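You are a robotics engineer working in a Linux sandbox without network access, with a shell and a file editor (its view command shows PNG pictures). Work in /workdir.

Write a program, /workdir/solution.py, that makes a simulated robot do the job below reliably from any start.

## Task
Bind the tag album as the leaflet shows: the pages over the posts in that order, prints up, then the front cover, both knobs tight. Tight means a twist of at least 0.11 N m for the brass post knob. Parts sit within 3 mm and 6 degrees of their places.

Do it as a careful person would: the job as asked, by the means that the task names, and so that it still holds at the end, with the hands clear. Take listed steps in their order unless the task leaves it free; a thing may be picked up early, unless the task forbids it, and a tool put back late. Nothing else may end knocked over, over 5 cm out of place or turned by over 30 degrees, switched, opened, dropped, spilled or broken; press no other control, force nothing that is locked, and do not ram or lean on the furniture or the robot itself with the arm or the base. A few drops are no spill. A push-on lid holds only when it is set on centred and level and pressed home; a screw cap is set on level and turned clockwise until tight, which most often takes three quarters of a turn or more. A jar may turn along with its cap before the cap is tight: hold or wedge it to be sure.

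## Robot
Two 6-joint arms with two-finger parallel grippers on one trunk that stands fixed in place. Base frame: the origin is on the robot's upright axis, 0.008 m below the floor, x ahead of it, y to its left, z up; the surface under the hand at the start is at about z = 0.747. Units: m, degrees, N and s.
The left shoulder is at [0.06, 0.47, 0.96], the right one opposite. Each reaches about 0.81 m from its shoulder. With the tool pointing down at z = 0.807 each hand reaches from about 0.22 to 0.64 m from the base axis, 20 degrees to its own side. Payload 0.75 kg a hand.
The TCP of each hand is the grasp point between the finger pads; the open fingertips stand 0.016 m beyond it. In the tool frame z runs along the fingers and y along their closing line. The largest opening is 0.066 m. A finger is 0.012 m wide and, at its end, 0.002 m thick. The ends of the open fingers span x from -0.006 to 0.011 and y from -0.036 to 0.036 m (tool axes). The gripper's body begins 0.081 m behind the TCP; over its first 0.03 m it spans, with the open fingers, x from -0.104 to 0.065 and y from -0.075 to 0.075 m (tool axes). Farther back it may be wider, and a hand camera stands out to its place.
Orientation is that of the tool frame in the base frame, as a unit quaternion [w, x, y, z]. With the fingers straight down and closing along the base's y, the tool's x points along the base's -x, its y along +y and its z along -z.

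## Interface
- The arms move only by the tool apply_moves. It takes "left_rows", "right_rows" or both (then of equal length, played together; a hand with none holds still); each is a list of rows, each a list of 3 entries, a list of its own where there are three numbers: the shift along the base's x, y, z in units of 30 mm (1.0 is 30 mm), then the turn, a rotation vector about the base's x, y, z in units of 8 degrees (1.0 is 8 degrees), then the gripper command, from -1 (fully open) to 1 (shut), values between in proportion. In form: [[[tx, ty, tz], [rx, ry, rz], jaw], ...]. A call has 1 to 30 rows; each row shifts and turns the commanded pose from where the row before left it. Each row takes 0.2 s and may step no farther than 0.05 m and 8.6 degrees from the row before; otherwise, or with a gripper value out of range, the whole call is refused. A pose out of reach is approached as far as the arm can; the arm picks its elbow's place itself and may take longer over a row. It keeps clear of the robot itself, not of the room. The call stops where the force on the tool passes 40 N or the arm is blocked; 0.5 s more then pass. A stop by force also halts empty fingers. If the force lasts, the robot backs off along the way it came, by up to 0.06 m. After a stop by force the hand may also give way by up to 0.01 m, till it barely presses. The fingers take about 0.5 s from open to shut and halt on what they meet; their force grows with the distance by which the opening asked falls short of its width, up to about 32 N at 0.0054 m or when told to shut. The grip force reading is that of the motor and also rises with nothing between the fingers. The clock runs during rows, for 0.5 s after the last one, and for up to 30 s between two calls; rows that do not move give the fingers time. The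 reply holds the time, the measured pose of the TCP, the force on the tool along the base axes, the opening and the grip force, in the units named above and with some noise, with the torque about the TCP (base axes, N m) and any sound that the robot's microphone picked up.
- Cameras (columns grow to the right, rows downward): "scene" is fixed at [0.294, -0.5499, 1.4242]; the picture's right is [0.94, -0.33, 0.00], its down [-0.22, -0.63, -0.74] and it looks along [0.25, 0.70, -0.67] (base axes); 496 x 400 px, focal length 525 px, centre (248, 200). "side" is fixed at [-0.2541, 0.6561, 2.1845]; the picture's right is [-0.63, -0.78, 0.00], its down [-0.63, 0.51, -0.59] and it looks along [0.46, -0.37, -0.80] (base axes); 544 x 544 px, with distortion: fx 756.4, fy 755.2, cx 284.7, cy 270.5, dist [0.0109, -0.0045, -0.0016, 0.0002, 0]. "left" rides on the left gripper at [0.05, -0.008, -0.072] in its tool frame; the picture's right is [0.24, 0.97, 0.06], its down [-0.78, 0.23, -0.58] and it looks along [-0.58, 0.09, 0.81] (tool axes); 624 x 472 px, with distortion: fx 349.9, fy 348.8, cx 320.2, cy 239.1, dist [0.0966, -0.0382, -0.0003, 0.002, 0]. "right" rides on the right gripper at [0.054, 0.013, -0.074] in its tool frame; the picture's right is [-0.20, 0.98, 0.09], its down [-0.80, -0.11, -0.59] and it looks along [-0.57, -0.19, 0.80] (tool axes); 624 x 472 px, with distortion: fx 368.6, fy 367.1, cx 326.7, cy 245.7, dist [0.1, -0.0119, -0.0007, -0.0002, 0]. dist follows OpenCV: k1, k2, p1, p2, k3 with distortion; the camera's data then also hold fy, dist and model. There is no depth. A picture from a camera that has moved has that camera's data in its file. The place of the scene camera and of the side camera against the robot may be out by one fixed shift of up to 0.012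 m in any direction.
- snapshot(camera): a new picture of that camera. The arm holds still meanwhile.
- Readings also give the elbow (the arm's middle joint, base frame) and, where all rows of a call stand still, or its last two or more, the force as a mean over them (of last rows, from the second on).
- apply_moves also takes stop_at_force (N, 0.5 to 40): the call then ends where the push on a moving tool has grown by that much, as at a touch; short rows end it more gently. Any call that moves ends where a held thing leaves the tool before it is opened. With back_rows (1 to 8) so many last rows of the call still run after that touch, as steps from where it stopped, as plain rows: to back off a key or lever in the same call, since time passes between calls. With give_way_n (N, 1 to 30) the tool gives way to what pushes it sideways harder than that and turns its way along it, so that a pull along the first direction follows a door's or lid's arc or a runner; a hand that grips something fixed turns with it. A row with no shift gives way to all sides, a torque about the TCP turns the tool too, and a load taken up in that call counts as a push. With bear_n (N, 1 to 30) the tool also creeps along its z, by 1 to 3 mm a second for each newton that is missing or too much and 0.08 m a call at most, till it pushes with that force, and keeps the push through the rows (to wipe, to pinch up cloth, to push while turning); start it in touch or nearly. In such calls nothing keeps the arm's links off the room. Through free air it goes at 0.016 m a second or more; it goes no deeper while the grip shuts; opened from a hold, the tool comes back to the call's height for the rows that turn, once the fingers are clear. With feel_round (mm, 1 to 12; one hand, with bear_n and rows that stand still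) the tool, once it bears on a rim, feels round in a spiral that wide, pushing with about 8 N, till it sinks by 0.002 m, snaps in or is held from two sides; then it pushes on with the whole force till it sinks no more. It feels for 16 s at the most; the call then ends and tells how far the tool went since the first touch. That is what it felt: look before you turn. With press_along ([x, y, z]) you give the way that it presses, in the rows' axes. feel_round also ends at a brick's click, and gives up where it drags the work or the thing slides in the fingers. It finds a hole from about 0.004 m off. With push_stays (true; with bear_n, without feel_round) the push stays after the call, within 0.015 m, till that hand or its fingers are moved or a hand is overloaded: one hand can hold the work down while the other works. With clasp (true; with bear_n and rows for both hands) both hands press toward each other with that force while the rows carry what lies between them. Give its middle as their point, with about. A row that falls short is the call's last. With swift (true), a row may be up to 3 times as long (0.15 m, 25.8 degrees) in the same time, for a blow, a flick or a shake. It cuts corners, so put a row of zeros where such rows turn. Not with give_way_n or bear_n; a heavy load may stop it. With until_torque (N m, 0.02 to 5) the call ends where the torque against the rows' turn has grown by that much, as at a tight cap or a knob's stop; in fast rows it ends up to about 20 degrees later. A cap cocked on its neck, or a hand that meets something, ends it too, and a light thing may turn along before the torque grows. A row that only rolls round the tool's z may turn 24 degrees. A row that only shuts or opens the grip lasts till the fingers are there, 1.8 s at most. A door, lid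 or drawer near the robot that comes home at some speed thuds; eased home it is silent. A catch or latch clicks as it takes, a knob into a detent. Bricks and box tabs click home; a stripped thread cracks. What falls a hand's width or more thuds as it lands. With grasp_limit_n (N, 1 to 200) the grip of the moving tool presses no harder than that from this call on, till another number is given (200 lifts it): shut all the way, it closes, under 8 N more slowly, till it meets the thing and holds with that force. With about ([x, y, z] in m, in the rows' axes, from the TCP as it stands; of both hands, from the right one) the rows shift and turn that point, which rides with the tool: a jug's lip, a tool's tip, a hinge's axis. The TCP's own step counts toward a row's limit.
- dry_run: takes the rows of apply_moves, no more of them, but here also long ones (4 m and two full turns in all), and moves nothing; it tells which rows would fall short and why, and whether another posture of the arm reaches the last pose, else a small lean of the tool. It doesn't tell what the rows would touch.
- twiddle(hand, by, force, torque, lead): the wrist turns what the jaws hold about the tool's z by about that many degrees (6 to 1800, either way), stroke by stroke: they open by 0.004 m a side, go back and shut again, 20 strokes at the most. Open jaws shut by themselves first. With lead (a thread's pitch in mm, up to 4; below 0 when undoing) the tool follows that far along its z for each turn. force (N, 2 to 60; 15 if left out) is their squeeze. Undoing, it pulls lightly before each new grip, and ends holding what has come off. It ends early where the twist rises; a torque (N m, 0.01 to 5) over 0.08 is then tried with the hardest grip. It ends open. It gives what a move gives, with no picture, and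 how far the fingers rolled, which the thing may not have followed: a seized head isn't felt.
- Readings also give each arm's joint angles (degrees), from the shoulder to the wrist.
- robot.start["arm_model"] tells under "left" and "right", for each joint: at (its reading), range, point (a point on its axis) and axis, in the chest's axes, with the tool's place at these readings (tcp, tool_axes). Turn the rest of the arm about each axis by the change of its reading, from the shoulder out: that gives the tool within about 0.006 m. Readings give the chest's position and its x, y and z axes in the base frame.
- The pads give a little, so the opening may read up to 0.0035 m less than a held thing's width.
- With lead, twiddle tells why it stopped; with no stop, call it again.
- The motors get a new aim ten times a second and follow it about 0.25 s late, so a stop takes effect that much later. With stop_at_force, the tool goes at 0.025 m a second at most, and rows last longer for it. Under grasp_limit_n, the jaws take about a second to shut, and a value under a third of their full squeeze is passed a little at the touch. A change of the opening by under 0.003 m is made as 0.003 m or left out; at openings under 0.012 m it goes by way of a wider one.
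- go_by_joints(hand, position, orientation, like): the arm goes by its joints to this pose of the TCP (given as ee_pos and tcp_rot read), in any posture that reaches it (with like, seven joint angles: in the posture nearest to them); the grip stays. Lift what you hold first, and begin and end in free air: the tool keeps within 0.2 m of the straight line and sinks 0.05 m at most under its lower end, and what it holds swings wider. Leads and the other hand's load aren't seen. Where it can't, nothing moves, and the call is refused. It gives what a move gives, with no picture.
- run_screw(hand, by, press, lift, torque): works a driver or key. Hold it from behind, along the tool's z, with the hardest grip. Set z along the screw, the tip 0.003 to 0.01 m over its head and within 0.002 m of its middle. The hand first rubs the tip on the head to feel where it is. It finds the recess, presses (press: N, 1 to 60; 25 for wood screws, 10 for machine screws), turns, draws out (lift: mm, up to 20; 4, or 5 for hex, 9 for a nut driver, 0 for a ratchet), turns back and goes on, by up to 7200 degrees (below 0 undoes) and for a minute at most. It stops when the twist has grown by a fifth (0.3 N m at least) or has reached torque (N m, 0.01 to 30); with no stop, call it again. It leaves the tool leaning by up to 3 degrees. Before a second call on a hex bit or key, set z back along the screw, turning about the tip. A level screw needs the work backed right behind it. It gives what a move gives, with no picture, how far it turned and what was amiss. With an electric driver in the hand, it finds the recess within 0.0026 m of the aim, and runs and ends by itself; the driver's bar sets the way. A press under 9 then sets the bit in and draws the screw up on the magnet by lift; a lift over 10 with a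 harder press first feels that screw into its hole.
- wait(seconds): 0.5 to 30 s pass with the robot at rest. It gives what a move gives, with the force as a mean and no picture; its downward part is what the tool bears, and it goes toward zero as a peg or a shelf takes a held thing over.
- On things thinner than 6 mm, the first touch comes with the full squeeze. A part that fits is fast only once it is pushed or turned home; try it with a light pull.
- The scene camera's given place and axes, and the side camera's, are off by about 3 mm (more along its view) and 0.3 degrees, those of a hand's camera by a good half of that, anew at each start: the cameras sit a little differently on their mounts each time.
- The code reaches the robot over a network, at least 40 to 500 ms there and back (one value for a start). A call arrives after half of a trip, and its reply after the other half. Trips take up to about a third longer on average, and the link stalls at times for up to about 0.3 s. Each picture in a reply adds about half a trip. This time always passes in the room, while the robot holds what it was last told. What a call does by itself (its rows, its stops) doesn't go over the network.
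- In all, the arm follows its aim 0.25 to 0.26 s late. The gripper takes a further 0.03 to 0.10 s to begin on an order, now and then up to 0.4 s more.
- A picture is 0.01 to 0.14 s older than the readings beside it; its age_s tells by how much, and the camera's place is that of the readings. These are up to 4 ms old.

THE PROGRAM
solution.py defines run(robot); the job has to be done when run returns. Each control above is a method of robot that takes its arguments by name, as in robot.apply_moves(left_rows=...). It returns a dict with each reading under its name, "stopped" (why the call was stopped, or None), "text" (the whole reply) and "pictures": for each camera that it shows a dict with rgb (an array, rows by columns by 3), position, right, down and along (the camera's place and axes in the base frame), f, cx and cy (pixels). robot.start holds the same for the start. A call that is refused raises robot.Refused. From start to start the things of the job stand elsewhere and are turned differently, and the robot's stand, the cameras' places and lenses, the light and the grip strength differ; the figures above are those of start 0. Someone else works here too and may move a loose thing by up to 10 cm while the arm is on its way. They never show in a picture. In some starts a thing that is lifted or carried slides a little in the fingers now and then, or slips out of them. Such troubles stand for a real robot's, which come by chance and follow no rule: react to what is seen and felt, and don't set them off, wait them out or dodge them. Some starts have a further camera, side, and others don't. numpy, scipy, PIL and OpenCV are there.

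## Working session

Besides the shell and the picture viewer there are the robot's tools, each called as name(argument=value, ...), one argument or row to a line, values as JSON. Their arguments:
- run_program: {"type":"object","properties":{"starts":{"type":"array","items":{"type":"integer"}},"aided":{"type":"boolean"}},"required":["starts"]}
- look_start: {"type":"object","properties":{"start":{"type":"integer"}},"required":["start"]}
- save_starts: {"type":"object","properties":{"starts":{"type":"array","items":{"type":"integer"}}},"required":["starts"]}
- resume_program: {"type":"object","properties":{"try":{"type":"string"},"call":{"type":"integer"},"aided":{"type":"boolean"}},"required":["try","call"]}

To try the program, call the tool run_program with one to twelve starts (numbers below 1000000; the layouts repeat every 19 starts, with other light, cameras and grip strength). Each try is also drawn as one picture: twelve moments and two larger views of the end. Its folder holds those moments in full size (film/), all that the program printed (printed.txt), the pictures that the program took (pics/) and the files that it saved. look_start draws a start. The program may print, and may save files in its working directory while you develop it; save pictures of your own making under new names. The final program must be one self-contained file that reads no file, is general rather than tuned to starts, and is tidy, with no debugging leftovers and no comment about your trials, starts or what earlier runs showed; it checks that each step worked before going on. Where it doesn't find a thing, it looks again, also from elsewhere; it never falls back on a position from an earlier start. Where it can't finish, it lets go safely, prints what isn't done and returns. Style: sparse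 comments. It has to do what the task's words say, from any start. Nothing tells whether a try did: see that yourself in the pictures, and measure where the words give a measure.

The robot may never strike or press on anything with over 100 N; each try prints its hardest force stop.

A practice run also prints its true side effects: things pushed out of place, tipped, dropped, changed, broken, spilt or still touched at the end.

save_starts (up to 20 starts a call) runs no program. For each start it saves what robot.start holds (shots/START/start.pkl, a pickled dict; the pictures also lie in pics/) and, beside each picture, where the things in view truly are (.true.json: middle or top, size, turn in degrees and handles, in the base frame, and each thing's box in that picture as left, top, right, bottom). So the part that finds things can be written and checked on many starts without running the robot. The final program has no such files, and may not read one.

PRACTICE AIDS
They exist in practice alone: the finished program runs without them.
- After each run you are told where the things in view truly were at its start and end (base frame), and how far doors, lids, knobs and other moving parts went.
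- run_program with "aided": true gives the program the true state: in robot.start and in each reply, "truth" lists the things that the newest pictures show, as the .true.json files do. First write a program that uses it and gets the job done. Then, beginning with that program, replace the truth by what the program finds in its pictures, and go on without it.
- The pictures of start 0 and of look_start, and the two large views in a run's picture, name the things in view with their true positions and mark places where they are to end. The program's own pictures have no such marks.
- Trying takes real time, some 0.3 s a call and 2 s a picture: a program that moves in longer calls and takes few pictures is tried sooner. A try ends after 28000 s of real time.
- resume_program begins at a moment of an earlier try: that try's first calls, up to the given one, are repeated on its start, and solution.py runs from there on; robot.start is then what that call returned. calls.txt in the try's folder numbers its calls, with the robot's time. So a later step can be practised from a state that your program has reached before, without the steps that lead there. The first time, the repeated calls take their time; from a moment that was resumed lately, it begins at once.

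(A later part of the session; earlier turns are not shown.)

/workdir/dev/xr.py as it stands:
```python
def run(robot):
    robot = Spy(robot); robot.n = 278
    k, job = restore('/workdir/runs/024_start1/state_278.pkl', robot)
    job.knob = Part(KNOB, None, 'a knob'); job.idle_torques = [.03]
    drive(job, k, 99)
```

```bash
cd /workdir && cat src/e_bench.py src/f_hands.py
```

```text
# ---------------------------------------------------------------- moving about and finding things

RACK, CLEAR = 19 * MM, 72 * MM
BOTH = [0, 1]


def strays(A, B, limits):
    return bool(np.any(np.abs(step_to(A, B)) > limits))


class Bench:
    """The arms, and what they have seen of the things on the table."""

    def __init__(self, robot):
        self.arms = left, right = [Arm(robot, 'left'), Arm(robot, 'right')]
        left.other, right.other = right, left
        self.scene = Scene(self.arms)
        self.table = 0.75
        self.album, self.knob = Part(BACK, None, 'the back cover'), Part(KNOB, None, 'a knob')
        self.pages, self.front, self.stack = [], None, []

    @property
    def scale(self):
        return self.scene.scale

    def height(self):
        """Height of the stack's top face over the back cover's."""
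        return max(sum(part.shape.thick + INK for part in self.stack) - INK, 0) * self.scale

    def posts(self, which=BOTH):
        return [post_bodies(self.height() / self.scale)[k] * self.scale for k in which]

    def post_points(self, which, *heights):
        return np.vstack([apply(self.album.T, HOLES[which] * self.scale + Z * z) for z in heights])

    def others(self, part):
        things = [self.album, self.knob, self.front, *self.pages]
        return [p for p in things if p is not part and not p.lost and p not in self.stack]

    def nearest_arms(self, T):
        return sorted(self.arms, key=lambda arm: norm(arm.shoulder - T[:3, 3]))

    def clear(self, arm):
        """The height at which the fingertips travel; the filled album is only just lifted."""
        return self.table + (14 * MM if arm.load is self.album and self.stack else CLEAR)

    def aloft(self, arm, T):
        return arm.within_reach(raised(T, max(self.clear(arm) - apply(T, TIPS)[2], 0)))

    def rise(self, arm, speed=0.4):
        if arm.tips()[2] < self.clear(arm) - 8 * MM:
            arm.go(self.aloft(arm, arm.at()), speed=speed)

    def dismiss(self, arm):
        """Queues the arm's way out of the middle."""
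        if not arm.queue and arm.at()[1, 3] * arm.sign < 0.27:
            here = self.aloft(arm, arm.at())
            arm.plan(arm.route(here, hand_pose([0.36, arm.sign * 0.33, self.table + 0.16])))

    def travel(self, arm, T):
        """Goes to a high pose by way of the clear height, with the other arm out of the way."""
        if arm.queue:
            arm.play()
        self.dismiss(arm.other)
        way = np.linspace(arm.at()[:2, 3], T[:2, 3], 8)
        if arm.other.queue and norm(way - arm.other.at()[:2, 3]).min() < 0.26:
            arm.other.play()
        self.rise(arm)
        arm.go(T, speed=0.7 if arm.load else 1.0)

    def facing(self, arm, target, height, yaw=0.0, lean=0.0):
        """A hand pose whose camera has the target in the free part of its picture."""
        T = hand_pose(np.r_[target[:2], self.table + height], yaw, lean)
        eye = T @ arm.eye()
        ray = eye[:3, :3] @ [0, -0.25, 1]
        hit = eye[:3, 3] + ray * (target[2] - eye[2, 3]) / ray[2]
        return arm.within_reach(shift(*(target - hit)) @ T)

    def blot_load(self, arm, view):
        if arm.load:
            view.blot(view.hidden, apply(inv(arm.eye()) @ arm.held, arm.load.shape.body * self.scale), 2)

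    def vantages(self, arm, T, points, span=0.14, margin=30):
        """Poses near T, turned like it, from which the points show beside the fingers and what they hold."""
        view = arm.lens
        view.hidden[:] = 0
        arm.blot_fingers(view, arm.width if arm.load else arm.opening)
        self.blot_load(arm, view)
        free = cv2.distanceTransform(np.pad(1 - view.hidden[1:-1, 1:-1], 1), cv2.DIST_L2, 3)
        steps = np.linspace(-1, 1, 29)
        moves = np.array(list(itertools.product(steps, steps, (0, 0.15, 0.3)))) * span
        moves = moves[norm(apply(T, arm.wrist) + moves - arm.shoulder) < REACH]
        if not len(moves):
            return
        room = view.sample(view.pix(apply(inv(T @ arm.eye()), points - moves[:, None])), free)
        room = np.minimum(room / margin, 1)
        score = room.mean(1) + room.min(1) / 2 - 0.28 * norm(moves * [1, 1, 2]) / span
        while len(moves):
            best = moves[np.argmax(score)]
            if arm.can(shift(*best) @ T):
                yield shift(*best) @ T
            apart = norm(moves - best) > 0.3 * span
            moves, score = moves[apart], score[apart]

    def search(self, found, near):
        """Looks over the table, nearest places first, till found(view) is true."""
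        places = [np.array([x, y, self.table]) for x in (0.31, 0.53) for y in (0.01, -0.2, 0.2, -0.4, 0.4)]
        places = [np.r_[near[:2], self.table]] + sorted(places, key=lambda p: norm(p[:2] - near[:2]))
        for height, yaw in ((0.17, 0), (0.13, 70)):
            for place in places:
                arm = self.arms[int(place[1] < 0)]
                T = self.facing(arm, place, height, -arm.sign * yaw * DEG)
                T[0, 3] = max(T[0, 3], 0.27)
                if arm.can(arm.within_reach(T)):
                    arm.opening = OPEN
                    self.travel(arm, arm.within_reach(T))
                    if found(arm.look()):
                        return True
        return False

    # ------------------------------------------------------------ the first look round

    def note(self, view):
        """Adds a picture to the calibration; tells whether all printed parts are known by now."""
        self.scene.note(view.arm, view, find_prints(view))
        parts = sorted(self.scene.parts, key=lambda p: -len(p.tints))
        if parts:
            self.table = np.median([p.T[2, 3] for p in parts]) - RACK
        parts = [p for p in parts if abs(p.T[2, 3] - self.table - RACK) < 30 * MM]
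        self.front = next((p for p in parts if p.shape is FRONT), None)
        self.pages = []
        for part in parts:
            if part.shape is PAGE and all(norm(p.T[:3, 3] - part.T[:3, 3]) > 0.04 for p in self.pages):
                self.pages.append(part)
        while len(self.pages) > len(HUES):
            self.pages.remove(min(itertools.combinations(self.pages, 2), key=lambda two: two[0].unlike(two[1].tint))[1])
        misses = np.abs(wrap(np.array([hue(p.tint) for p in self.pages])[:, None] - np.array(list(HUES.values())) * DEG))
        pairs = linear_sum_assignment(misses ** 2)
        for i, k in zip(*pairs):
            self.pages[i].name = f'the {list(HUES)[k]} page'
        return self.front is not None and np.sum(misses[pairs] < 35 * DEG) == len(HUES)

    def survey(self):
        """Finds the parts and calibrates both arms on them."""
        rounds = ((0.23, 0, 0), (0.13, 0, 28), (0.11, 0, -18), (0.1, -75, 0), (0.1, 0, 0), (0.1, 80, 0), (0.1, 160, 0))
        for height, yaw, lean in rounds:
            for arm in self.arms:
                mine = [p.T[:3, 3] for p in self.scene.parts if p.T[1, 3] * arm.sign > 0]
                focus = np.mean(mine, 0) if mine else np.array([0.5, 0.2 * arm.sign, self.table])
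                focus[:2] = min(focus[0], 0.52), arm.sign * max(arm.sign * focus[1], 0.18)
                arm.plan(arm.route(self.facing(arm, focus, height, -arm.sign * yaw * DEG, lean * DEG)))
            self.arms[0].play()
            for arm in self.arms:
                self.note(arm.look())
        for arm in self.arms:
            arm.mask_margin = 5
            for y, height, yaw in ((0.04, 0.17, 0), (0.02, 0.12, 45)):
                self.travel(arm, hand_pose([0.42, arm.sign * y, self.table + height], -arm.sign * yaw * DEG))
                view = arm.look()
                complete = self.note(view)
                self.spot(self.album, view)
        if not (complete or self.search(self.note, arm.tips())):
            raise Trouble('some pages or the front cover are nowhere to be seen')
        self.front.name = 'the front cover'

    def read_leaflet(self):
        """Sorts the pages as two pictures of the leaflet behind the parts show them."""
        self.find(self.album)
        orders = []
        for aside, (x, height) in itertools.product((0, 0.1, -0.1, 0.05, -0.05, 0.2, -0.2), ((0.34, 0.32), (0.42, 0.25))):
            middle = np.array([0.82, self.album.T[1, 3] + aside, self.table + 0.155])
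            arm = self.arms[int(middle[1] < 0)]
            place, angles = [x, arm.sign * max(abs(middle[1]), 0.1), self.table + height], np.array([0, 45 * DEG])
            for _ in range(3):
                eye = hand_pose(place, *angles) @ arm.eye()
                for sign, ray in ((1, unit(middle - eye[:3, 3])), (-1, unit(eye[:3, :3] @ [0, -0.38, 1]))):
                    angles += sign * np.array([np.arctan2(ray[1], ray[0]), np.arcsin(ray[2])])
            self.travel(arm, hand_pose(place, *angles))
            order = page_order(arm.look(), middle, np.array([hue(p.tint) for p in self.pages]))
            if order and order in orders:
                self.pages = [self.pages[k] for k in order]
                return
            orders.append(order)
        raise Trouble('the leaflet cannot be read')

    # ------------------------------------------------------------ keeping track of things

    def is_of(self, part, T, view, fit):
        """Whether a fit shows this part, which is expected at T, rather than another."""
        if not fit.good or fit.shape is not part.shape:
            return False
        if part.shape is FRONT or fit.tint is None:
            return True
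        places = {p: self.album.T if p in self.stack else p.T for p in self.pages if p not in self.stack[:-2]} | {part: T}
        here = self.scene.placed(view, fit)[:2, 3]
        return part is min(places, key=lambda p: p.unlike(fit.tint) + 0.2 * (norm(places[p][:2, 3] - here) > 0.03))

    def track(self, view, part, T):
        """The best fit of a printed part, near this pose or anywhere else in the picture."""
        guess = self.scene.seen(view, T)
        posts = POST_H - self.height() / self.scale if part in self.stack else 0
        fits = [Fit(view, part.shape, guess, reaches, posts) for reaches in ((6, 4, 3, 2.5), (24, 14, 8, 5, 3, 2.5))]
        if not any(f.share > 0.85 and self.is_of(part, T, view, f) for f in fits):
            fits += find_prints(view, 70 * DEG)
        return max((f for f in fits if self.is_of(part, T, view, f)), key=lambda f: f.share, default=None)

    def spot_print(self, view, part, T):
        fit = self.track(view, part, T)
        T = fit and self.scene.placed(view, fit)
        return self.scene.resting(view, fit) if fit and tilt_of(T) < 3 * DEG else T

    def album_guesses(self, view):
        yield levelled(self.album.T)
        s, eye = self.scale, view.T[:3, 3]
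        z = self.table + BACK.thick * s
        spots = [eye + ray * (z + POST_H * s / 2 - eye[2]) / ray[2] for ray, _ in brass_spots(view) if ray[2] < -0.3]
        for a, b in itertools.permutations(spots, 2):
            if abs(norm(a - b) - norm(HOLES[0] - HOLES[1]) * s) < 9 * MM:
                yield flat(np.r_[(a + b)[:2] / 2, z], np.arctan2(b[0] - a[0], a[1] - b[1])) @ shift(-HOLES[0, 0] * s)

    def spot_album(self, view):
        if self.stack:
            T = self.spot_print(view, self.stack[-1], raised(self.album.T, self.height()))
            return None if T is None else raised(levelled(T), -self.height())
        for guess in itertools.islice(self.album_guesses(view), 40):
            posts = BrassFit([view], self.posts(), guess, slack(10, 0.3, 0.1, 10))
            if posts.good:
                if Fit(view, BACK, self.scene.seen(view, posts.T), (8, 5, 3, 2.5), POST_H, slack(3, 3, 0.5, 3)).good:
                    return levelled(posts.T)
        return None

    def knobs_in(self, view):
        """Middles of the knobs in a picture, at the distances that their sizes suggest."""
        s, eye, body = self.scale, view.T[:3, 3], (KNOB.body + Z * KNOB.thick / 2) * self.scale
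        for ray, size in brass_spots(view):
            depths = (self.table + np.array([55, 7]) * MM - eye[2]) / min(ray[2], -0.01)
            depth = 17 * MM * s / size ** 0.5
            if ray[2] < -0.3 and 0.7 * depths[0] < depth < 1.5 * depths[1]:
                fit = BrassFit([view], [body], shift(*eye + ray * np.clip(depth, *depths)), slack(20, 20, 0.1, 0.1))
                if fit.good and fit.hits[0] >= 24 and brass_share(view, apply(fit.T, body)) > 0.6:
                    yield fit.T[:3, 3]

    def in_album(self, p):
        return np.all(np.abs(apply(inv(self.album.T), p)[:2]) < (BACK.half + [0, TAB]) * self.scale)

    def spot_knob(self, view):
        """The nearest loose knob; its height comes from crossing this line of sight with earlier ones."""
        knob, eye = self.knob, view.T[:3, 3]
        loose = [p for p in self.knobs_in(view) if -12 * MM < p[2] - self.table < 30 * MM and not self.in_album(p)]
        middle = min(loose, key=lambda p: norm(p - knob.T[:3, 3]), default=None)
        if middle is None:
            return None
        ray = unit(middle - eye)
        sight = [(middle, np.eye(3) - 0.995 * np.outer(ray, ray))]
        for knob.sights in (knob.sights[-4:] + sight, sight):
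            crossing = np.linalg.solve(sum(W for _, W in knob.sights), sum(W @ p for p, W in knob.sights))
            if all(norm(W @ (p - crossing)) < 2 * MM and norm(p - crossing) < 25 * MM for p, W in knob.sights):
                break
        return raised(shift(*eye + ray * (crossing[2] - eye[2]) / ray[2]), KNOB.thick * self.scale / 2)

    def spot_posts(self, view, T):
        """Takes the album to be under a flat part if the posts show in that part's holes."""
        length = POST_H - (T[2, 3] - self.album.T[2, 3]) / self.scale
        bodies = [body * self.scale for body in post_bodies(0, length)]
        posts = BrassFit([view], bodies, levelled(T), slack(1, 2, 0.1, 1.5), (7, 4, 3))
        if length > 4 * MM and posts.hits.min() > 13 and all(brass_share(view, apply(posts.T, P)) > 0.08 for P in bodies):
            self.album.T, self.album.lost = flat(np.r_[T[:2, 3], self.album.T[2, 3]], yaw_of(T)), False

    def on_posts(self, part):
        """Whether a part lies where the posts must pass through its holes."""
        gap = step_to(self.album.T, levelled(part.T))
        return norm(gap[:2]) < 6 * MM and abs(gap[5]) < 6 * DEG and 1.5 * MM < gap[2] < (POST_H + MM) * self.scale

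    def spot(self, part, view):
        """Updates a part's pose from a picture; tells whether it shows there."""
        if part is self.album:
            T = self.spot_album(view)
        else:
            T = self.spot_knob(view) if part is self.knob else self.spot_print(view, part, part.T)
        if T is not None:
            part.T, part.lost = T, False
            if part.shape in (PAGE, FRONT):
                self.spot_posts(view, T)
        return T is not None

    def find(self, part):
        if part.lost and not self.search(lambda view: self.spot(part, view), part.T[:3, 3]):
            raise Trouble(f'{part.name} is nowhere to be seen')

    def inspect(self, arm, part, hand):
        """Looks at a part from near this hand pose, and again from elsewhere if it doesn't show."""
        top = raised(part.T, self.height() * (part is self.album))
        corners = apply(top, outline(*np.outer(part.shape.half * self.scale, [-1, 1]).ravel(), 1)[0])
        for T in itertools.islice(self.vantages(arm, self.aloft(arm, hand), corners), 3):
            self.travel(arm, T)
            view = arm.look()
            if self.spot(part, view):
                return view
        part.lost = True
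        raise Trouble(f'{part.name} is not where it was')


# ---------------------------------------------------------------- taking and putting down

FIRM, HARDEST = 16, 200
NARROW = 36 * MM


def squared(held, axis):
    """A part's pose in the tool's frame once the jaws have centred it and closed along this axis of it."""
    R = np.zeros((3, 3))
    R[:, axis], R[:, 2] = Y * np.sign(held[1, axis]), unit(held[:3, 2] * [1, 0, 1])
    R[:, 1 - axis] = np.cross(R[:, 2], R[:, axis]) * (-1) ** axis
    return pose(R, held[:3, 3] * [1, 0, 1])


def tips_at(p, yaw=0.0, lean=0.0):
    return hand_pose(p, yaw, lean) @ shift(z=-TIP)


class Hands(Bench):
    def grasps(self, part, any_way=False):
        """Hand poses in a part's frame, the easiest first. Flat parts are taken by their long edges."""
        depth = part.shape.thick * self.scale
        if part is self.knob:
            for lean, yaw in itertools.product(range(0, 47 if any_way else 1, 3), sorted(range(-165, 181, 15), key=abs)):
                yield tips_at(Z * (3.5 * MM + 0.05 * MM * lean - depth), yaw * DEG, lean * DEG)
            return
        offsets, skews = ((0, 18, -18, 33), (0, -7, 7, -13, 13)) if any_way else ((0,), (0,))
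        options = itertools.product(range(0, 47 if any_way else 13, 2), offsets, skews, (-1, 1))
        for lean, offset, skew, side in sorted(options, key=lambda o: o[0] + 0.2 * abs(o[1]) + 0.3 * abs(o[2])):
            yield tips_at([0, -side * offset * MM, -depth], (90 * side + skew) * DEG, lean * DEG)

    def opening(self, part):
        return NARROW if part is self.knob else OPEN

    def has_room(self, part, hand):
        """Whether the open fingers keep clear of the other things."""
        half = self.opening(part) / 2
        fingers = TIPS + np.outer((-half, half), Y)
        if any(norm(apply(hand, fingers) - apply(snag, fingers[0])).min() < 9 * MM for snag in part.snags):
            return False
        ends = [(x, side * (half + y), TIP) for x in (-5 * MM, 5 * MM) for y in (-4 * MM, 2 * MM) for side in (-1, 1)]
        for other in self.others(part):
            P = apply(inv(other.T) @ hand, ends) / self.scale
            top = POST_H if other is self.album else -1.5 * MM
            if np.any(np.all(np.abs(P[:, :2]) < other.shape.half, 1) & (P[:, 2] < top)):
                return False
        return True

    def choose(self, part, goals, any_way=False):
        """The first grasp with which an arm reaches the part and all the poses of one of its goals."""
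        if tilt_of(part.T) < 22 * DEG:
            for grasp, arm in itertools.product(self.grasps(part, any_way), self.nearest_arms(part.T)):
                if arm.can(part.T @ grasp) and self.has_room(part, part.T @ grasp):
                    for goal in goals(arm):
                        if all(arm.can(T @ grasp) for T in goal):
                            return arm, grasp, goal
        return None

    def lower(self, arm, T, point, within, hover):
        """Brings a point of the tool to where a swing of the shoulder leads it to pose T."""
        arm.go(arm.above(T, point, hover), speed=0.5)
        arm.aim(T, point, within)

    def sink(self, arm, z, press=2 * MM):
        """Lowers the fingertips to this height; tells whether their lowest corner gets about there."""
        for more in (0, 2.5, 5):
            if arm.swing(TIPS, z - press - more * MM, True) < z + 1.4 * MM:
                break
        return arm.tips()[2] < z + 2.5 * MM + 5 * MM * abs(arm.at()[2, 0])

    def touch_down(self, arm, lowest):
        for z in np.linspace(arm.tips()[2], lowest, int(abs(arm.tips()[2] - lowest) / (16 * MM)) + 2)[1:]:
            if arm.swing(TIPS, z, True) > z + 8 * MM:
                break

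    def in_hand(self, arm, view):
        """Measures the held part's pose in the tool's frame."""
        part, T, up = arm.load, arm.at() @ arm.held, 0
        if arm.width < 1.4 * part.shape.half[0] * self.scale:
            raise Trouble(f'{part.name} is not in the hand')
        if part is self.knob:
            part.T = BrassFit([view], [KNOB.body * self.scale], T, slack(0.1, 0.1, 0.1, 0.1) + np.r_[X, 0, 0, 0] * 3 * MM).T
        else:
            if part is not self.album:
                fit = self.track(view, part, T)
            elif self.stack:
                up = self.height()
                fit = self.track(view, self.stack[-1], T @ shift(z=up))
            else:
                fit = Fit(view, BACK, self.scene.seen(view, T), posts=POST_H)
            if not (fit and fit.good):
                return False
            part.T = self.scene.placed(view, fit) @ shift(z=-up)
        arm.held = inv(arm.at()) @ part.T
        return True

    def take(self, arm, part, grasp):
        planned, small = part.T, part is self.knob
        arm.opening = self.opening(part)
        if small:
            self.inspect(arm, part, tips_at(part.T[:3, 3], heading(grasp) - np.copysign(100 * DEG, heading(grasp) + arm.sign)))
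        self.inspect(arm, part, part.T @ grasp)
        if strays(planned, part.T, slack(10, 15, 5, 8)) or self.on_posts(part):
            raise Trouble(f'{part.name} has moved')
        arm.go(self.aloft(arm, part.T @ grasp))
        planned, pile = part.T, self.height() * (part is self.album)
        for _ in range(3):
            aimed = part.T
            self.lower(arm, raised(part.T @ grasp, pile), TIPS, *np.array((0.8, 18) if small else (1.2, 14)) * MM)
            if not self.spot(part, arm.look()) or strays(planned, part.T, slack(9, 6, 7, 8)):
                raise Trouble(f'{part.name} has moved')
            if not strays(aimed, part.T, slack(1.2 if small else 2.5, 4, 4, 4)):
                break
        z = apply(part.T @ grasp, TIPS)[2]
        if pile and self.sink(arm, z + pile):
            arm.go(raised(part.T @ grasp, 3 * MM), speed=0.15, touching=True)
        if arm.tips()[2] > z + 25 * MM or not self.sink(arm, z, 0 if small else 2 * MM):
            part.snags.append(part.T @ grasp)
            raise Trouble(f'the fingers do not get down beside {part.name}')
        arm.grip(0, HARDEST if small else FIRM)
        held = inv(arm.at()) @ part.T
        arm.load, arm.held = part, squared(held @ flat((0, 0, 0), heading(grasp)), 1) if small else squared(held, 0)
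        part.sights, part.snags = [], []
        if small:
            self.in_hand(arm, arm.look())
        self.rise(arm, 0.3)

    def let_go(self, arm):
        part, arm.load = arm.load, None
        part.T = arm.at() @ arm.held
        arm.grip(self.opening(part))

    def put(self, arm, T):
        """Sets the held part down on the table."""
        part = arm.load
        self.travel(arm, self.aloft(arm, T @ inv(arm.held)))
        self.in_hand(arm, arm.look())
        goal = T @ inv(arm.held)
        touch = max(apply(goal, TIPS)[2], self.table + 6 * MM * abs(goal[2, 0]) - MM)
        arm.go(arm.above(goal, TIPS, (self.clear(arm) - self.table) / 2), speed=0.4)
        self.touch_down(arm, touch - 6 * MM)
        z = T[2, 3] + min(arm.tips()[2] - touch, 2 * MM)
        arm.press(0)
        self.let_go(arm)
        part.T = flat(np.r_[part.T[:2, 3], z], yaw_of(part.T) * (part is not self.knob))

    def lying(self, part, places):
        """Poses of a part that lies at these places, lengthwise from the robot, the smaller turn first."""
        yaws = (0, 90, -90, 180) if part is self.knob else (90, -90)
        yaws = sorted(np.array(yaws) * DEG, key=lambda yaw: abs(wrap(yaw - yaw_of(part.T))))
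        return [flat((x, y, self.table + part.shape.thick * self.scale), yaw) for x, y in places for yaw in yaws]

    def in_the_way(self, part, place):
        half = part.shape.half[::-1] * self.scale + [12 * MM, 16 * MM]
        for other in self.others(part):
            rim = outline(*np.outer(other.shape.half * self.scale, [-1, 1]).ravel(), 5 * MM)[1]
            if np.any(np.all(np.abs(apply(other.T, rim)[:, :2] - place) < half, 1)):
                return other
        return None

    def free_places(self, arm, part):
        places = [(0.28, arm.sign * y) for y in (0.15, 0.22, 0.29, 0.36)]
        return self.lying(part, [place for place in places if not self.in_the_way(part, place)])

    def carry(self, part, places):
        """Moves a part to one of the poses that places(arm, part) gives."""
        plan = self.choose(part, lambda arm: [[T] for T in places(arm, part)], any_way=True)
        if plan is None:
            self.drag(part)
            raise Trouble(f'{part.name} cannot be taken where it lies')
        arm, grasp, (goal,) = plan
        self.take(arm, part, grasp)
        self.put(arm, goal)

    def stroke(self, start, end, yaw):
        """Presses the fingertips on a point, and moves them from there to another."""
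        for lean, arm in itertools.product(np.arange(0, 61, 10) * DEG, self.nearest_arms(shift(*start))):
            out = start - arm.shoulder
            way = np.arctan2(out[1], out[0]) if lean else yaw
            A, B = tips_at(start, way, lean), tips_at(end - Z * 4 * MM, way, lean)
            if arm.can(A) and arm.can(B):
                arm.opening = 14 * MM
                self.travel(arm, self.aloft(arm, A))
                self.lower(arm, A, TIPS, 2 * MM, 14 * MM)
                arm.swing(TIPS, start[2] - 4 * MM, True)
                arm.follow([arm.solve(shift(*p - end) @ B, arm.q) for p in np.linspace(start, end, 10)], touching=True)
                self.rise(arm)
                arm.opening = OPEN
                return
        raise Trouble('a part is out of reach')

    def drag(self, part):
        """Draws a leaning, far or hemmed-in part into the open."""
        start = part.T[:3, 3]
        nearest = min((other.T[:3, 3] for other in self.others(part)), key=lambda p: norm(p - start), default=start + X)
        way = start - nearest if norm(start - nearest) < 0.11 else -start
        if tilt_of(part.T) > 15 * DEG:
            way = part.T[:3, 2]
        end = np.r_[start[:2] + unit(way[:2]) * 45 * MM, self.table + part.shape.thick * self.scale]
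        part.T, part.lost, part.snags = flat(end, yaw_of(part.T)), True, []
        self.stroke(start, end, wrap(2 * np.arctan2(way[1], way[0])) / 2)
```

```bash
cd /workdir && cat src/g_job.py; cat dev/build.sh dev/full.py dev/hooks.py dev/res.sh
```

```text
# ---------------------------------------------------------------- the job

MIDDLE, ASIDE = (0.31, 0.0), (0.285, -0.15)
WIND = 150 * DEG
TIGHT = 0.145


class Job(Hands):
    def __init__(self, robot):
        super().__init__(robot)
        self.binder, self.idle_torques = None, [0.03]

    def attempt(self, step, *args):
        """Does a step, and after any trouble frees the hands and begins it anew."""
        trouble = None
        for _ in range(12):
            try:
                if trouble:
                    self.free_hands()
                return step(*args)
            except Trouble as error:
                trouble = error
        raise trouble

    def free_hands(self):
        self.binder = None
        for arm in self.arms:
            part = arm.load
            if part and arm.width > 8 * MM:
                for T in self.free_places(arm, part):
                    if arm.load and arm.can(T @ inv(arm.held)):
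                        self.put(arm, T)
                if arm.load:
                    self.touch_down(arm, self.table)
            if arm.load:
                self.let_go(arm)
                part.T, part.lost = flat(np.r_[part.T[:2, 3], self.table + 10 * MM], yaw_of(part.T)), True
            elif arm.opening < NARROW:
                arm.grip(NARROW)
            self.rise(arm)

    def over_album(self, arm):
        hands = [tips_at(self.album.T[:3, 3], yaw_of(self.album.T) + side * 90 * DEG) for side in (-1, 1)]
        return arm.within_reach(min(hands, key=lambda T: abs(heading(T))))

    def see_album(self, arm):
        arm.opening = OPEN
        view = self.inspect(arm, self.album, self.over_album(arm))
        self.level_album(arm)
        return view

    def level_album(self, arm):
        """Takes the album's height as the median of what this arm has seen."""
        arm.levels.append(self.album.T[2, 3])
        self.album.T[2, 3], self.binder = np.median(arm.levels), arm
        if self.better_place():
            raise Trouble('the album has moved')

    def better_place(self):
        """Where the album should go: between the arms for the pages, near one of them for the knobs."""
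        place, leeway = (ASIDE, 0.07) if self.front in self.stack else (MIDDLE, 0.03)
        return place if norm(self.album.T[:2, 3] - place) > leeway else None

    def bring_album(self):
        self.find(self.album)
        place = self.better_place()
        if place:
            other = self.in_the_way(self.album, place)
            if other:
                self.carry(other, self.free_places)
            self.arms[0].levels, self.arms[1].levels = [], []
            self.carry(self.album, lambda arm, part: self.lying(part, [place]))

    def fetch(self, part, seats):
        """Takes a part so that it can be set down in one of these poses on the album."""
        def goals(arm):
            return [[raised(self.album.T @ seat, dz) for dz in (-0.04, 0.015)] for seat in seats]

        self.find(part)
        if not self.choose(part, goals):
            self.carry(part, self.free_places)
        plan = self.choose(part, goals)
        if plan is None:
            raise Trouble(f'{part.name} cannot be brought to the album')
        arm, grasp, _ = plan
        if arm is not self.binder:
            self.see_album(arm)
        self.take(arm, part, grasp)
        return arm

    def see_posts(self, arm, seat, which):
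        """Measures the posts from close by, past the part in the hand."""
        rims = {k: self.post_points([k], POST_H * self.scale) + ring(8) * 4 * MM for k in which}
        views, unseen = [], which
        for span, k in itertools.product((0.05, 0.09), which):
            if k not in unseen:
                continue
            over = raised(self.album.T @ seat, 13 * MM) @ inv(arm.held)
            T = next(self.vantages(arm, over, rims[k], span, 250 * span), None)
            if T is None:
                raise Trouble(f'{arm.load.name} has turned in the hand')
            if norm(arm.at()[:2, 3] - over[:2, 3]) > 0.1:
                self.travel(arm, self.aloft(arm, T))
            arm.go(T, speed=0.5)
            view = arm.look()
            if self.in_hand(arm, view):
                self.blot_load(arm, view)
                views.append(view)
                posts = BrassFit(views, self.posts(which), self.album.T, slack(3, 0.4, 0.1, 1.5), (14, 8, 5, 3, 3))
                unseen = [k for k, hits in zip(which, posts.hits) if hits < 12 or posts.share < 0.4
                          or not any(v.shows(v.pix(apply(inv(v.T), rims[k]))).all() for v in views)]
        if unseen == which:
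            raise Trouble('the posts are not where they were')
        self.album.T = levelled(posts.T)

    def offer(self, arm, seat, which):
        """Brings the held part's holes over the tips of these posts; gives the holes' middle and the tips' height."""
        self.see_posts(arm, seat, which)
        tip = (HOLES[which].mean(0) + Z * POST_H) * self.scale
        entry, point = self.album.T @ seat @ inv(arm.held), apply(arm.held @ inv(seat), tip)
        z = apply(self.album.T, tip)[2]
        self.lower(arm, entry, point, 1.2 * MM, 10 * MM)
        arm.swing(point, z + 4 * MM)
        arm.aim(entry, point, 0.6 * MM)
        return point, z

    def thread(self, arm, part, seat):
        """Slides a held part over the posts and down to the stack."""
        for _ in range(3):
            point, z = self.offer(arm, seat, BOTH)
            if arm.swing(point, z - 6.5 * MM, True) > z - 4.5 * MM:
                arm.swing(point, z - 7.5 * MM, True, 1.5 * MM)
            seen = self.in_hand(arm, arm.look())
            if seen and apply(part.T, (HOLES - Z * part.shape.thick) * self.scale)[:, 2].max() < z - 3 * MM:
                break
            arm.swing(point, z + 13 * MM)
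        else:
            raise Trouble(f'{part.name} does not go over the posts')
        goal = raised(self.album.T, self.height() + part.shape.thick * self.scale) @ inv(arm.held)
        floor = self.album.T[2, 3] + self.height() + 6 * MM * abs(goal[2, 0])
        arm.go(raised(goal, max(floor - apply(goal, TIPS)[2], 0) + 3 * MM), speed=0.15, touching=True)
        self.let_go(arm)

    def bind(self, part):
        """Lays a page or the front cover on the stack."""
        self.find(part)
        if not self.on_posts(part):
            self.bring_album()
            seat = shift(z=(POST_H + part.shape.thick) * self.scale)
            self.thread(self.fetch(part, [seat]), part, seat)
        arm = min(self.arms, key=lambda arm: norm(arm.tips() - part.T[:3, 3]))
        self.stack.append(part)
        try:
            part.T = raised(self.album.T, self.height())
            self.inspect(arm, part, self.over_album(arm))
            if not self.on_posts(part):
                raise Trouble(f'{part.name} is not on the posts')
            if part.T[2, 3] > self.album.T[2, 3] + self.height() + 2.5 * MM or tilt_of(part.T) > 4 * DEG:
                spine = apply(part.T, HOLES.mean(0) * 0.6)
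                self.stroke(spine, np.r_[spine[:2], self.album.T[2, 3] + self.height()], heading(self.over_album(arm)))
                raise Trouble(f'{part.name} sticks on the posts')
        except Trouble:
            self.stack.pop()
            raise
        arm.levels.append(part.T[2, 3] - self.height())
        self.album.T = flat(np.r_[part.T[:2, 3], np.median(arm.levels)], yaw_of(part.T))

    def wound_back(self, arm, T):
        """This hand pose, rolled back as far as the wrist allows."""
        return arm.at(np.r_[arm.solve(T)[:5], -WIND])

    def holds(self, arm):
        """Pulls lightly on the knob in the hand, and sees whether the cover comes along."""
        before = arm.look()
        arm.swing(TIPS, arm.tips()[2] + 6 * MM, True)
        after = arm.look()
        edges = np.vstack([FRONT.P + FRONT.N * d * MM for d in (-2, -1, 1, 2)])
        edges = apply(raised(self.album.T, self.height()), edges * self.scale)
        old, new = (view.pix(apply(inv(view.T), edges)) for view in (before, after))
        seen = before.shows(old) & after.shows(new)
        along, behind = (norm(tint(before.sample(old)) - tint(after.sample(uv)))[seen].sum() for uv in (old, new))
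        return along < behind

    def start_thread(self, arm, point, z):
        """Turns the knob on the post's tip till it sinks into the thread."""
        held = arm.held
        for n in range(3):
            if n:
                arm.roll(-WIND - arm.q[5])
            if arm.swing(point, z - 6 * MM, True) > z - 2.5 * MM:
                arm.swing(point, z - 5 * MM, True, (1.2 + 0.5 * n) * MM)
            arm.press(3)
            arm.roll(WIND - arm.q[5])
            if apply(arm.at(), point)[2] < z - 2.8 * MM:
                self.in_hand(arm, arm.look())
                if not strays(held, arm.held, slack(0.7, 0.7, 5, 5)):
                    return True
                break
        return self.holds(arm)

    def cap(self, k):
        """Sets a knob on a post."""
        top = (HOLES[k] + Z * (POST_H + KNOB.thick)) * self.scale
        arm = self.fetch(self.knob, [flat(top, yaw * DEG) for yaw in (0, 90, -90)])
        held, hand = arm.held, self.wound_back(arm, tips_at(apply(self.album.T, top)))
        point, z = self.offer(arm, flat(top, yaw_of(inv(self.album.T) @ hand @ held)), [k])
        self.in_hand(arm, arm.look())
        if strays(held, arm.held, slack(1, 1, 5, 5)):
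            raise Trouble('the knob has slid in the hand')
        if not self.start_thread(arm, point, z):
            raise Trouble('the knob does not go on its post')
        arm.swing(point, z - 5 * MM, True)
        arm.press(0)
        self.let_go(arm)
        self.knob = Part(KNOB, None, self.knob.name)

    def grip_knob(self, arm, k):
        """Takes a new grip on a knob that is on its post, with the wrist wound back."""
        def hand():
            return self.wound_back(arm, tips_at(self.post_points([k], self.height() + 7.5 * MM)[0]))

        arm.opening = OPEN
        if norm(arm.tips() - apply(hand(), TIPS)) < 10 * MM:
            arm.swing(TIPS, apply(hand(), TIPS)[2] + 15 * MM)
            arm.roll(-WIND - arm.q[5])
        else:
            self.travel(arm, self.aloft(arm, hand()))
        if not self.spot(self.album, arm.look()):
            self.inspect(arm, self.album, hand())
        self.level_album(arm)
        if norm(arm.tips() - apply(hand(), TIPS)) > 24 * MM:
            self.travel(arm, self.aloft(arm, hand()))
        arm.opening = NARROW
        self.lower(arm, hand(), TIPS, 0.7 * MM, 15 * MM)
        self.sink(arm, apply(hand(), TIPS)[2], 0)
        arm.grip(0, HARDEST)
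        if abs(arm.width - 2 * KNOB.half[0] * self.scale) > 3.5 * MM:
            raise Trouble('the knob is not on its post')

    def turn_knob(self, arm, press, seated):
        """Turns a gripped knob through one stroke, in small steps once it is seated; gives the twist reached.

        Fingers that slip on the knob slide down it, so the stroke ends before they can rub on the cover."""
        twists, start, cover = [], arm.q, self.album.T[2, 3] + self.height()
        arm.press(press if seated else 5)
        while arm.q[5] < WIND - 5 * DEG and len(twists) < 7 and arm.tips()[2] > cover + 2.3 * MM:
            arm.roll(6 * DEG if seated else min(34 * DEG, WIND - arm.q[5]))
            twists.append(arm.torque - np.median(self.idle_torques))
            if max(twists[-4:]) < 0.07:
                self.idle_torques.append(arm.torque)
                if len(twists) > 3 or not seated:
                    twists, seated = [], False
            elif not seated:
                arm.press(press)
                seated = True
            if sum(twists[-3:]) > 3.6 * TIGHT:
                break
        arm.roll(-1 * DEG)
        arm.press(0, start)
        arm.grip(NARROW)
        return sum(sorted(twists)[-3:]) / 3

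    def fasten(self, k, seated=False):
        """Runs a knob down its post, pressing the album on the table so that it doesn't turn along."""
        self.bring_album()
        arm = self.nearest_arms(self.album.T)[0]
        knobs = list(self.knobs_in(self.see_album(arm)))
        if not any(norm(p - self.post_points([k], self.height() + 9 * MM)[0]) < 14 * MM for p in knobs):
            self.cap(k)
        for press in (7, 6, 8.5) * 6:
            self.grip_knob(arm, k)
            twist = self.turn_knob(arm, press, seated)
            if twist > TIGHT:
                return
            seated = twist > 0.07
        raise Trouble('a knob does not get tight')

    def park(self):
        for arm in self.arms:
            self.rise(arm)
            self.dismiss(arm)
            arm.play()

    def steps(self):
        yield 'finding the parts', self.survey
        yield 'reading the leaflet', self.read_leaflet
        for part in [*self.pages, self.front]:
            yield f'laying {part.name}', self.bind, part
        for k, name in enumerate(('first', 'second')):
            yield f'screwing the {name} knob on', self.fasten, k
        yield 'checking the first knob', self.fasten, 0, True
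        yield 'clearing the hands', self.park


def run(robot):
    job = Job(robot)
    for name, *step in job.steps():
        try:
            job.attempt(*step)
        except (Trouble, robot.Refused) as trouble:
            print(f'Not done: {name} and all that follows it, since {trouble}.')
            try:
                job.attempt(job.free_hands)
                job.attempt(job.park)
            except (Trouble, robot.Refused):
                print('Not done: clearing the hands.')
            return
    print('The album is bound.')
#!/bin/bash
cd /workdir
if [ -z "$1" ]; then cat src/[a-z]_*.py > solution.py; else cat src/[a-z]_*.py dev/hooks.py "$@" > solution.py; fi
python3 -m py_compile solution.py && wc -l solution.py
def run(robot):
    drive(Job(Spy(robot)))


# ================================================================ development hooks
import pickle, time, traceback
np.set_printoptions(precision=2, suppress=True, linewidth=200)
LOG = []; NOTES = []; TRACE = open('trace.txt', 'w')
U = slack(1, 1, 1, 1)
class Spy:
    def __init__(s, robot):
        s.robot, s.start, s.Refused, s.n, s.last, s.truth = robot, robot.start, robot.Refused, 0, robot.start, []
        globals()['SPY'] = s
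    def __getattr__(s, name):
        def call(**kw):
            r = getattr(s.robot, name)(**kw); s.n += 1
            if 'clock' in r and 'left_ee_pos' in r: s.last = r
            s.reply = r
            if name == 'snapshot': s.truth = r.get('truth') or []
            if name != 'snapshot': LOG.append(dict(kind=name, n=s.n, r={a: b for a, b in r.items() if a != 'pictures'}))
            if r.get('stopped') or 'sound' in r.get('text', ''): note('!!', str(r.get('stopped'))[:90], [l[:60] for l in r['text'].split('\n') if 'sound' in l])
            return r
        return call
def note(*a):
    t = f'{SPY.n} ' + ' '.join(map(str, a)); NOTES.append(t); print(t, file=TRACE, flush=True)
def say(*a): print('  ', SPY.n, *a, file=TRACE, flush=True)
_look = Arm.look
def look(self, tag=None):
    v = _look(self)
    tag = tag or '/'.join([f.name for f in traceback.extract_stack() if f.name != 'wrapped'][-3:-1])
    pic = dict(self.robot.reply['pictures'][self.side]); pic['rgb'] = cv2.imencode('.png', pic['rgb'])[1]
    LOG.append(dict(kind='pic', n=self.robot.n, side=self.side, cam=self.side, tag=f'{self.robot.n} {tag}', q=self.q.copy(), T=v.T.copy(), hand=self.at(), eye=self.eye(), hidden=np.packbits(v.hidden), pic=pic, truth=self.robot.reply.get('truth'), width=self.width, held=self.held if self.load else None, album=None if JOB is None or JOB.album.T is None else JOB.album.T.copy()))
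    return v
Arm.look = look; JOB = None
Arm.__getstate__ = lambda s: {k: v for k, v in s.__dict__.items() if k != 'robot'}
View.__getstate__ = lambda s: {k: v for k, v in s.__dict__.items() if k not in ('img', 'brass', 'rgb')}
def save(): pickle.dump(LOG, open('log.pkl', 'wb'))
def true(name): return [t for t in SPY.truth if name in t['name']]
def tr(name): return [(t['centre'], t.get('yaw'), t.get('tilt')) for t in true(name)]
def key(part): return part.name.split()[1]
def after(cls, name, f):
    g = getattr(cls, name)
    def wrapped(self, *a, **k):
        n = SPY.n; r = g(self, *a, **k); f(self, r, SPY.n - n, *a, **k); return r
    setattr(cls, name, wrapped)
def P6(T): return f'{T[:3, 3] / MM} yaw {yaw_of(T) / DEG:.1f} tilt {tilt_of(T) / DEG:.1f}'
after(Arm, 'aim', lambda s, r, n, *a, **k: say('aim calls', n, r / [MM, MM, DEG]))
after(Arm, 'swing', lambda s, r, n, point, z, *a, **k: say('swing miss %.1f' % ((r - z) / MM), 'z %.1f' % (r / MM), *a))
after(Arm, 'roll', lambda s, r, n, *a, **k: say('roll q6 %.0f lag %.2f T %.2f' % (s.q[5] / DEG, (s.command - s.q)[5] / DEG, s.torque), s.tips() / MM, SPY.last[s.side + '_wrist_force'][2], s.width))
after(Bench, 'spot', lambda s, r, n, part, view: say('spot', view.arm.side, part.name, r and P6(part.T), tr(key(part))))
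after(Hands, 'in_hand', lambda s, r, n, arm, view: say('in_hand', r, arm.width, arm.held[:3, 3] / MM, 'up', arm.held[:2, 2] / DEG, P6(arm.load.T), tr(key(arm.load))))
after(Job, 'see_posts', lambda s, r, n, *a: say('posts calls', n, P6(s.album.T), BrassFit.last, tr('back')))
after(Job, 'turn_knob', lambda s, r, n, arm, *a: (note if r else say)('twist %.3f idle %.3f' % (r, np.median(s.idle_torques)), arm.side[0]))
after(Job, 'holds', lambda s, r, *a: note('holds', r))
after(Job, 'start_thread', lambda s, r, n, arm, point, z: say('start', r, n, 'depth %.1f' % ((z - apply(arm.at(), point)[2]) / MM)))
after(BrassFit, '__init__', lambda s, *a, **k: setattr(BrassFit, 'last', (s.hits, round(float(s.share), 2), round(float(s.swell), 1))))
_init = Trouble.__init__
def init(s, *a):
    _init(s, *a)
    if 'a pose is out' not in a[0] or not any(f.name == 'can' for f in traceback.extract_stack()): note('TROUBLE', a[0][:70], [f.name for f in traceback.extract_stack() if f.name != 'wrapped'][-4:-1])
Trouble.__init__ = init
class _P(pickle.Pickler):
    def persistent_id(s, o):
        for k in ('PAGE', 'FRONT', 'BACK', 'KNOB', 'Arm', 'Scene', 'Part', 'Job', 'Shape', 'Fit', 'View'):
            if o is globals().get(k, _P): return k
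        if isinstance(o, Spy): return 'robot'
def keep(job, k):
    _P(open(f'state_{SPY.n}.pkl', 'wb')).dump((k, job))
def restore(path, robot):
    u = pickle.Unpickler(open(path, 'rb')); u.persistent_load = lambda k: robot if k == 'robot' else globals()[k]
    got = u.load(); k, job = got if isinstance(got, tuple) else (None, got)
    for arm in job.arms: arm.robot = robot
    return k, job
def drive(job, first=0, last=99):
    globals()['JOB'] = job; marks = []
    try:
        for k, (name, *step) in enumerate(job.steps()):
            if first <= k <= last:
                keep(job, k); print(f'== {k} {name} call {SPY.n} clock {SPY.last["clock"]}', file=TRACE); marks.append(SPY.n)
                job.attempt(*step)
                if k == 0: note('cal', [np.round(a.offset / DEG, 1).tolist() for a in job.arms], 'misfit', np.percentile(job.scene.misfits, [50, 100]), len(job.scene.misfits), 's %.3f' % job.scale)
                if k == 1: note(''.join(key(p)[:2] for p in job.pages))
        note('DONE')
    except Trouble as e:
        note('GAVE UP', e)
    finally:
        save(); TRACE.flush(); print('marks', marks, 'clock', SPY.last['clock']); print('\n'.join(NOTES[:2] + NOTES[2:][-12:]))
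#!/bin/bash
# res.sh RUN CALL [LAST]: dev build that resumes from a kept state
cd /workdir; R=$(ls -d runs/$1* | head -1)
cat > dev/xr.py <<X
def run(robot):
    robot = Spy(robot); robot.n = $2
    k, job = restore('/workdir/$R/state_$2.pkl', robot)
    $4
    drive(job, k, ${3:-99})
X
dev/build.sh dev/xr.py
```

```bash
cd /workdir && ls runs | tail -20; grep -nE "==|TROUBLE|!!|twist|holds|start " runs/028_start9/trace.txt | cut -c1-170 | head -90
```

```text
020_start14
021_start14
022_start14
023_start1
023_start2
024_start1
024_start2
025_start1
026_start3
026_start6
026_start7
026_start8
027_start11
027_start3
027_start7
027_start9
028_start11
028_start12
028_start7
028_start9
1:== 0 finding the parts call 2 clock 0.0
7:== 1 reading the leaflet call 33 clock 49.1
9:== 2 laying the blue page call 38 clock 57.1
32:== 3 laying the yellow page call 79 clock 125.5
56:== 4 laying the red page call 121 clock 201.0
71:== 5 laying the green page call 148 clock 248.6
76:163 TROUBLE the fingers do not get down beside the green page ['bind', 'fetch', 'take']
100:== 6 laying the pink page call 208 clock 348.5
115:== 7 laying the purple page call 238 clock 400.1
129:== 8 laying the orange page call 260 clock 433.5
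144:== 9 laying the front cover call 288 clock 480.9
159:== 10 screwing the first knob on call 312 clock 522.9
184:   357 start True 4 depth 4.5
201:   381 twist 0.000 idle 0.031 r
212:   397 twist 0.000 idle 0.031 r
220:   410 twist 0.000 idle 0.031 r
227:   420 twist 0.000 idle 0.031 r
243:   442 twist 0.000 idle 0.034 r
259:   463 twist 0.000 idle 0.034 r
275:   482 twist 0.000 idle 0.034 r
294:   506 twist 0.000 idle 0.032 r
310:   526 twist 0.000 idle 0.033 r
322:   543 twist 0.000 idle 0.034 r
330:   555 twist 0.000 idle 0.034 r
338:567 twist 0.032 idle 0.034 r
346:   578 twist 0.000 idle 0.034 r
354:   590 twist 0.000 idle 0.034 r
362:   602 twist 0.000 idle 0.034 r
371:616 twist 0.066 idle 0.034 r
385:637 twist 0.154 idle 0.034 r
386:== 11 screwing the second knob on call 637 clock 931.3
414:   689 start True 4 depth 4.3
431:   711 twist 0.000 idle 0.035 r
447:   732 twist 0.000 idle 0.034 r
463:   752 twist 0.000 idle 0.034 r
479:   771 twist 0.000 idle 0.035 r
495:   791 twist 0.000 idle 0.036 r
511:   813 twist 0.000 idle 0.036 r
530:840 twist 0.133 idle 0.036 r
540:852 !! stopped in row 1 (right hand): the held thing left the tool; the commanded pose is now the []
541:852 TROUBLE the right arm was stopped: stopped in row 1 (right hand): the held thi ['turn_knob', 'roll', 'play']
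545:860 TROUBLE the back cover is not where it was ['fasten', 'see_album', 'inspect']
556:881 twist 0.084 idle 0.036 r
566:893 !! stopped in row 2 (right hand): the held thing left the tool; the commanded pose is now the []
567:893 TROUBLE the right arm was stopped: stopped in row 2 (right hand): the held thi ['turn_knob', 'roll', 'play']
591:941 TROUBLE a knob is nowhere to be seen ['cap', 'fetch', 'find']
602:960 twist 0.065 idle 0.037 r
610:   971 twist 0.000 idle 0.038 r
619:987 twist 0.066 idle 0.038 r
629:   1001 twist 0.000 idle 0.038 r
633:1004 TROUBLE the album has moved ['fasten', 'grip_knob', 'level_album']
634:1004 TROUBLE a part is out of reach ['carry', 'drag', 'stroke']
643:1022 TROUBLE the back cover is not where it was ['carry', 'take', 'inspect']
666:1067 TROUBLE the back cover is nowhere to be seen ['fasten', 'bring_album', 'find']
689:1111 TROUBLE the back cover is nowhere to be seen ['fasten', 'bring_album', 'find']
695:1122 TROUBLE the back cover is not where it was ['carry', 'take', 'inspect']
701:1134 TROUBLE the back cover is not where it was ['carry', 'take', 'inspect']
707:1146 TROUBLE the back cover is not where it was ['carry', 'take', 'inspect']
```

```bash
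cd /workdir && cat dev/kn.py; python3 dev/kn.py 028_start9 | cut -c1-220
```

```text
exec(open('/workdir/dev/lib.py').read())
import re
run=sys.argv[1]; lo=int(sys.argv[2]) if len(sys.argv)>2 else 0; job=state(run,10000)
A=[e for e in pics(run) if e['truth'] and e['n']>=lo]
R=[]
for l in open(rundir(run)+'/trace.txt'):
    if ' roll q6' in l:
        x=[float(v) for v in re.findall(r'-?\d+\.?\d*',l.replace('q6',''))]; R.append(x)
R=np.array(R); prev=None
for e in A:
    b=[t for t in e['truth'] if 'back' in t['name']]; ks=[t for t in e['truth'] if 'knob' in t['name'] and t['centre'][2]>job.table+.035]
    if not b or not ks: continue
    Tb=flat(b[0]['centre'],b[0]['yaw']*DEG); K={int(apply(inv(Tb),t['centre'])[1]<0):(t['yaw']-b[0]['yaw'],t['centre'][2]-b[0]['centre'][2]) for t in ks}
    if prev:
        r=R[(R[:,0]>prev[0])&(R[:,0]<e['n'])]
        if len(r) and r[-1,1]<-140: r=r[:-1]
        if len(r)>1:
            top=(prev[3]+job.height())*1000; r=r[:-1]
            print(e['n'],'roll %d'%(r[-1,1]+150),'album %d'%(-wrap((b[0]['yaw']-prev[1])*DEG)/DEG),'knobs',{k:int((prev[2][k][0]-K[k][0]+20)%360-20) for k in K if k in prev[2]},'T',' '.join('%d'%(100*t) for t in r[:,3]),'| z',' '.join('%.1f'%z for z in (r[:,6]-top)[[0,len(r)//2,-1]]))
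    prev=(e['n'],b[0]['yaw'],K,e['album'][2,3])
384 roll 300 album 0 knobs {0: 300} T 3 5 7 3 6 2 3 3 2 | z 4.0 3.4 3.1
400 roll 135 album 0 knobs {0: 134} T 5 3 4 2 | z 2.7 2.3 2.1
413 roll 33 album 0 knobs {0: 34} T 7 | z 2.2 2.2 2.2
445 roll 300 album 0 knobs {0: 302} T 7 2 3 6 9 6 6 1 0 | z 4.7 4.1 3.6
466 roll 300 album 0 knobs {0: 302} T 9 10 2 1 7 2 5 2 3 | z 3.9 3.7 3.2
485 roll 300 album 0 knobs {0: 301} T 4 3 7 -1 7 4 1 9 2 | z 3.9 3.6 3.1
509 roll 295 album 0 knobs {0: 296} T 1 -3 1 2 4 -1 1 10 5 2 1 3 | z 5.9 5.1 4.5
529 roll 300 album 0 knobs {0: 302} T 8 3 3 4 0 4 6 4 3 | z 5.7 5.2 5.1
546 roll 57 album 20 knobs {0: 15} T 14 6 8 5 10 | z 5.8 2.9 1.9
558 roll 33 album 0 knobs {0: 16} T 8 | z 1.0 1.0 1.0
570 roll 33 album 15 knobs {0: 0} T 13 | z 1.1 1.1 1.1
581 roll 33 album 9 knobs {0: 14} T 8 | z 0.3 0.3 0.3
593 roll 33 album 0 knobs {0: 23} T 6 | z 0.5 0.5 0.5
605 roll 33 album -13 knobs {0: 14} T 7 | z 0.7 0.7 0.7
619 roll 39 album 13 knobs {0: 0} T 15 11 | z 3.7 1.6 1.6
640 roll 67 album 33 knobs {0: 0} T 15 18 18 12 4 16 20 | z 6.0 3.7 2.9
714 roll 300 album 0 knobs {1: 299, 0: 1} T 8 6 3 5 5 9 3 -1 1 | z 6.7 6.2 5.8
735 roll 300 album 0 knobs {1: 300, 0: -1} T 7 1 5 1 7 0 2 2 2 | z 6.5 6.2 5.2
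755 roll 300 album 2 knobs {1: 299, 0: 0} T 4 6 3 2 8 6 5 3 2 | z 4.3 3.9 3.4
774 roll 300 album 0 knobs {1: 299, 0: 0} T 8 6 -1 4 5 3 4 6 1 | z 5.8 5.2 4.7
794 roll 300 album 2 knobs {1: 300, 0: 0} T 6 4 6 5 9 1 2 0 0 | z 7.0 6.3 5.6
816 roll 301 album 0 knobs {1: 301, 0: 0} T 7 6 5 5 8 2 2 2 3 | z 5.9 5.4 4.7
843 roll 238 album 11 knobs {1: 206, 0: 0} T 4 2 6 4 5 13 5 3 11 17 19 14 | z 6.5 4.6 3.0
856 roll 18 album -58 knobs {1: -1, 0: 0} T 22 12 8 | z 6.4 6.2 5.0
884 roll 106 album 6 knobs {1: 86, 0: 0} T 2 11 12 20 | z 4.9 4.1 2.0
897 roll 18 album -8 knobs {1: 33, 0: -1} T 7 5 3 | z 3.8 3.8 3.9
963 roll 140 album 4 knobs {1: 126, 0: -2} T 6 3 8 12 15 | z 4.1 3.8 2.2
974 roll 33 album 15 knobs {1: 0, 0: -2} T 9 | z 2.2 2.2 2.2
990 roll 33 album 0 knobs {1: -1, 0: 0} T 24 | z 2.6 2.6 2.6
1004 roll 101 album 27 knobs {1: 14, 0: -1} T 10 5 9 | z 4.0 2.8 0.9
```

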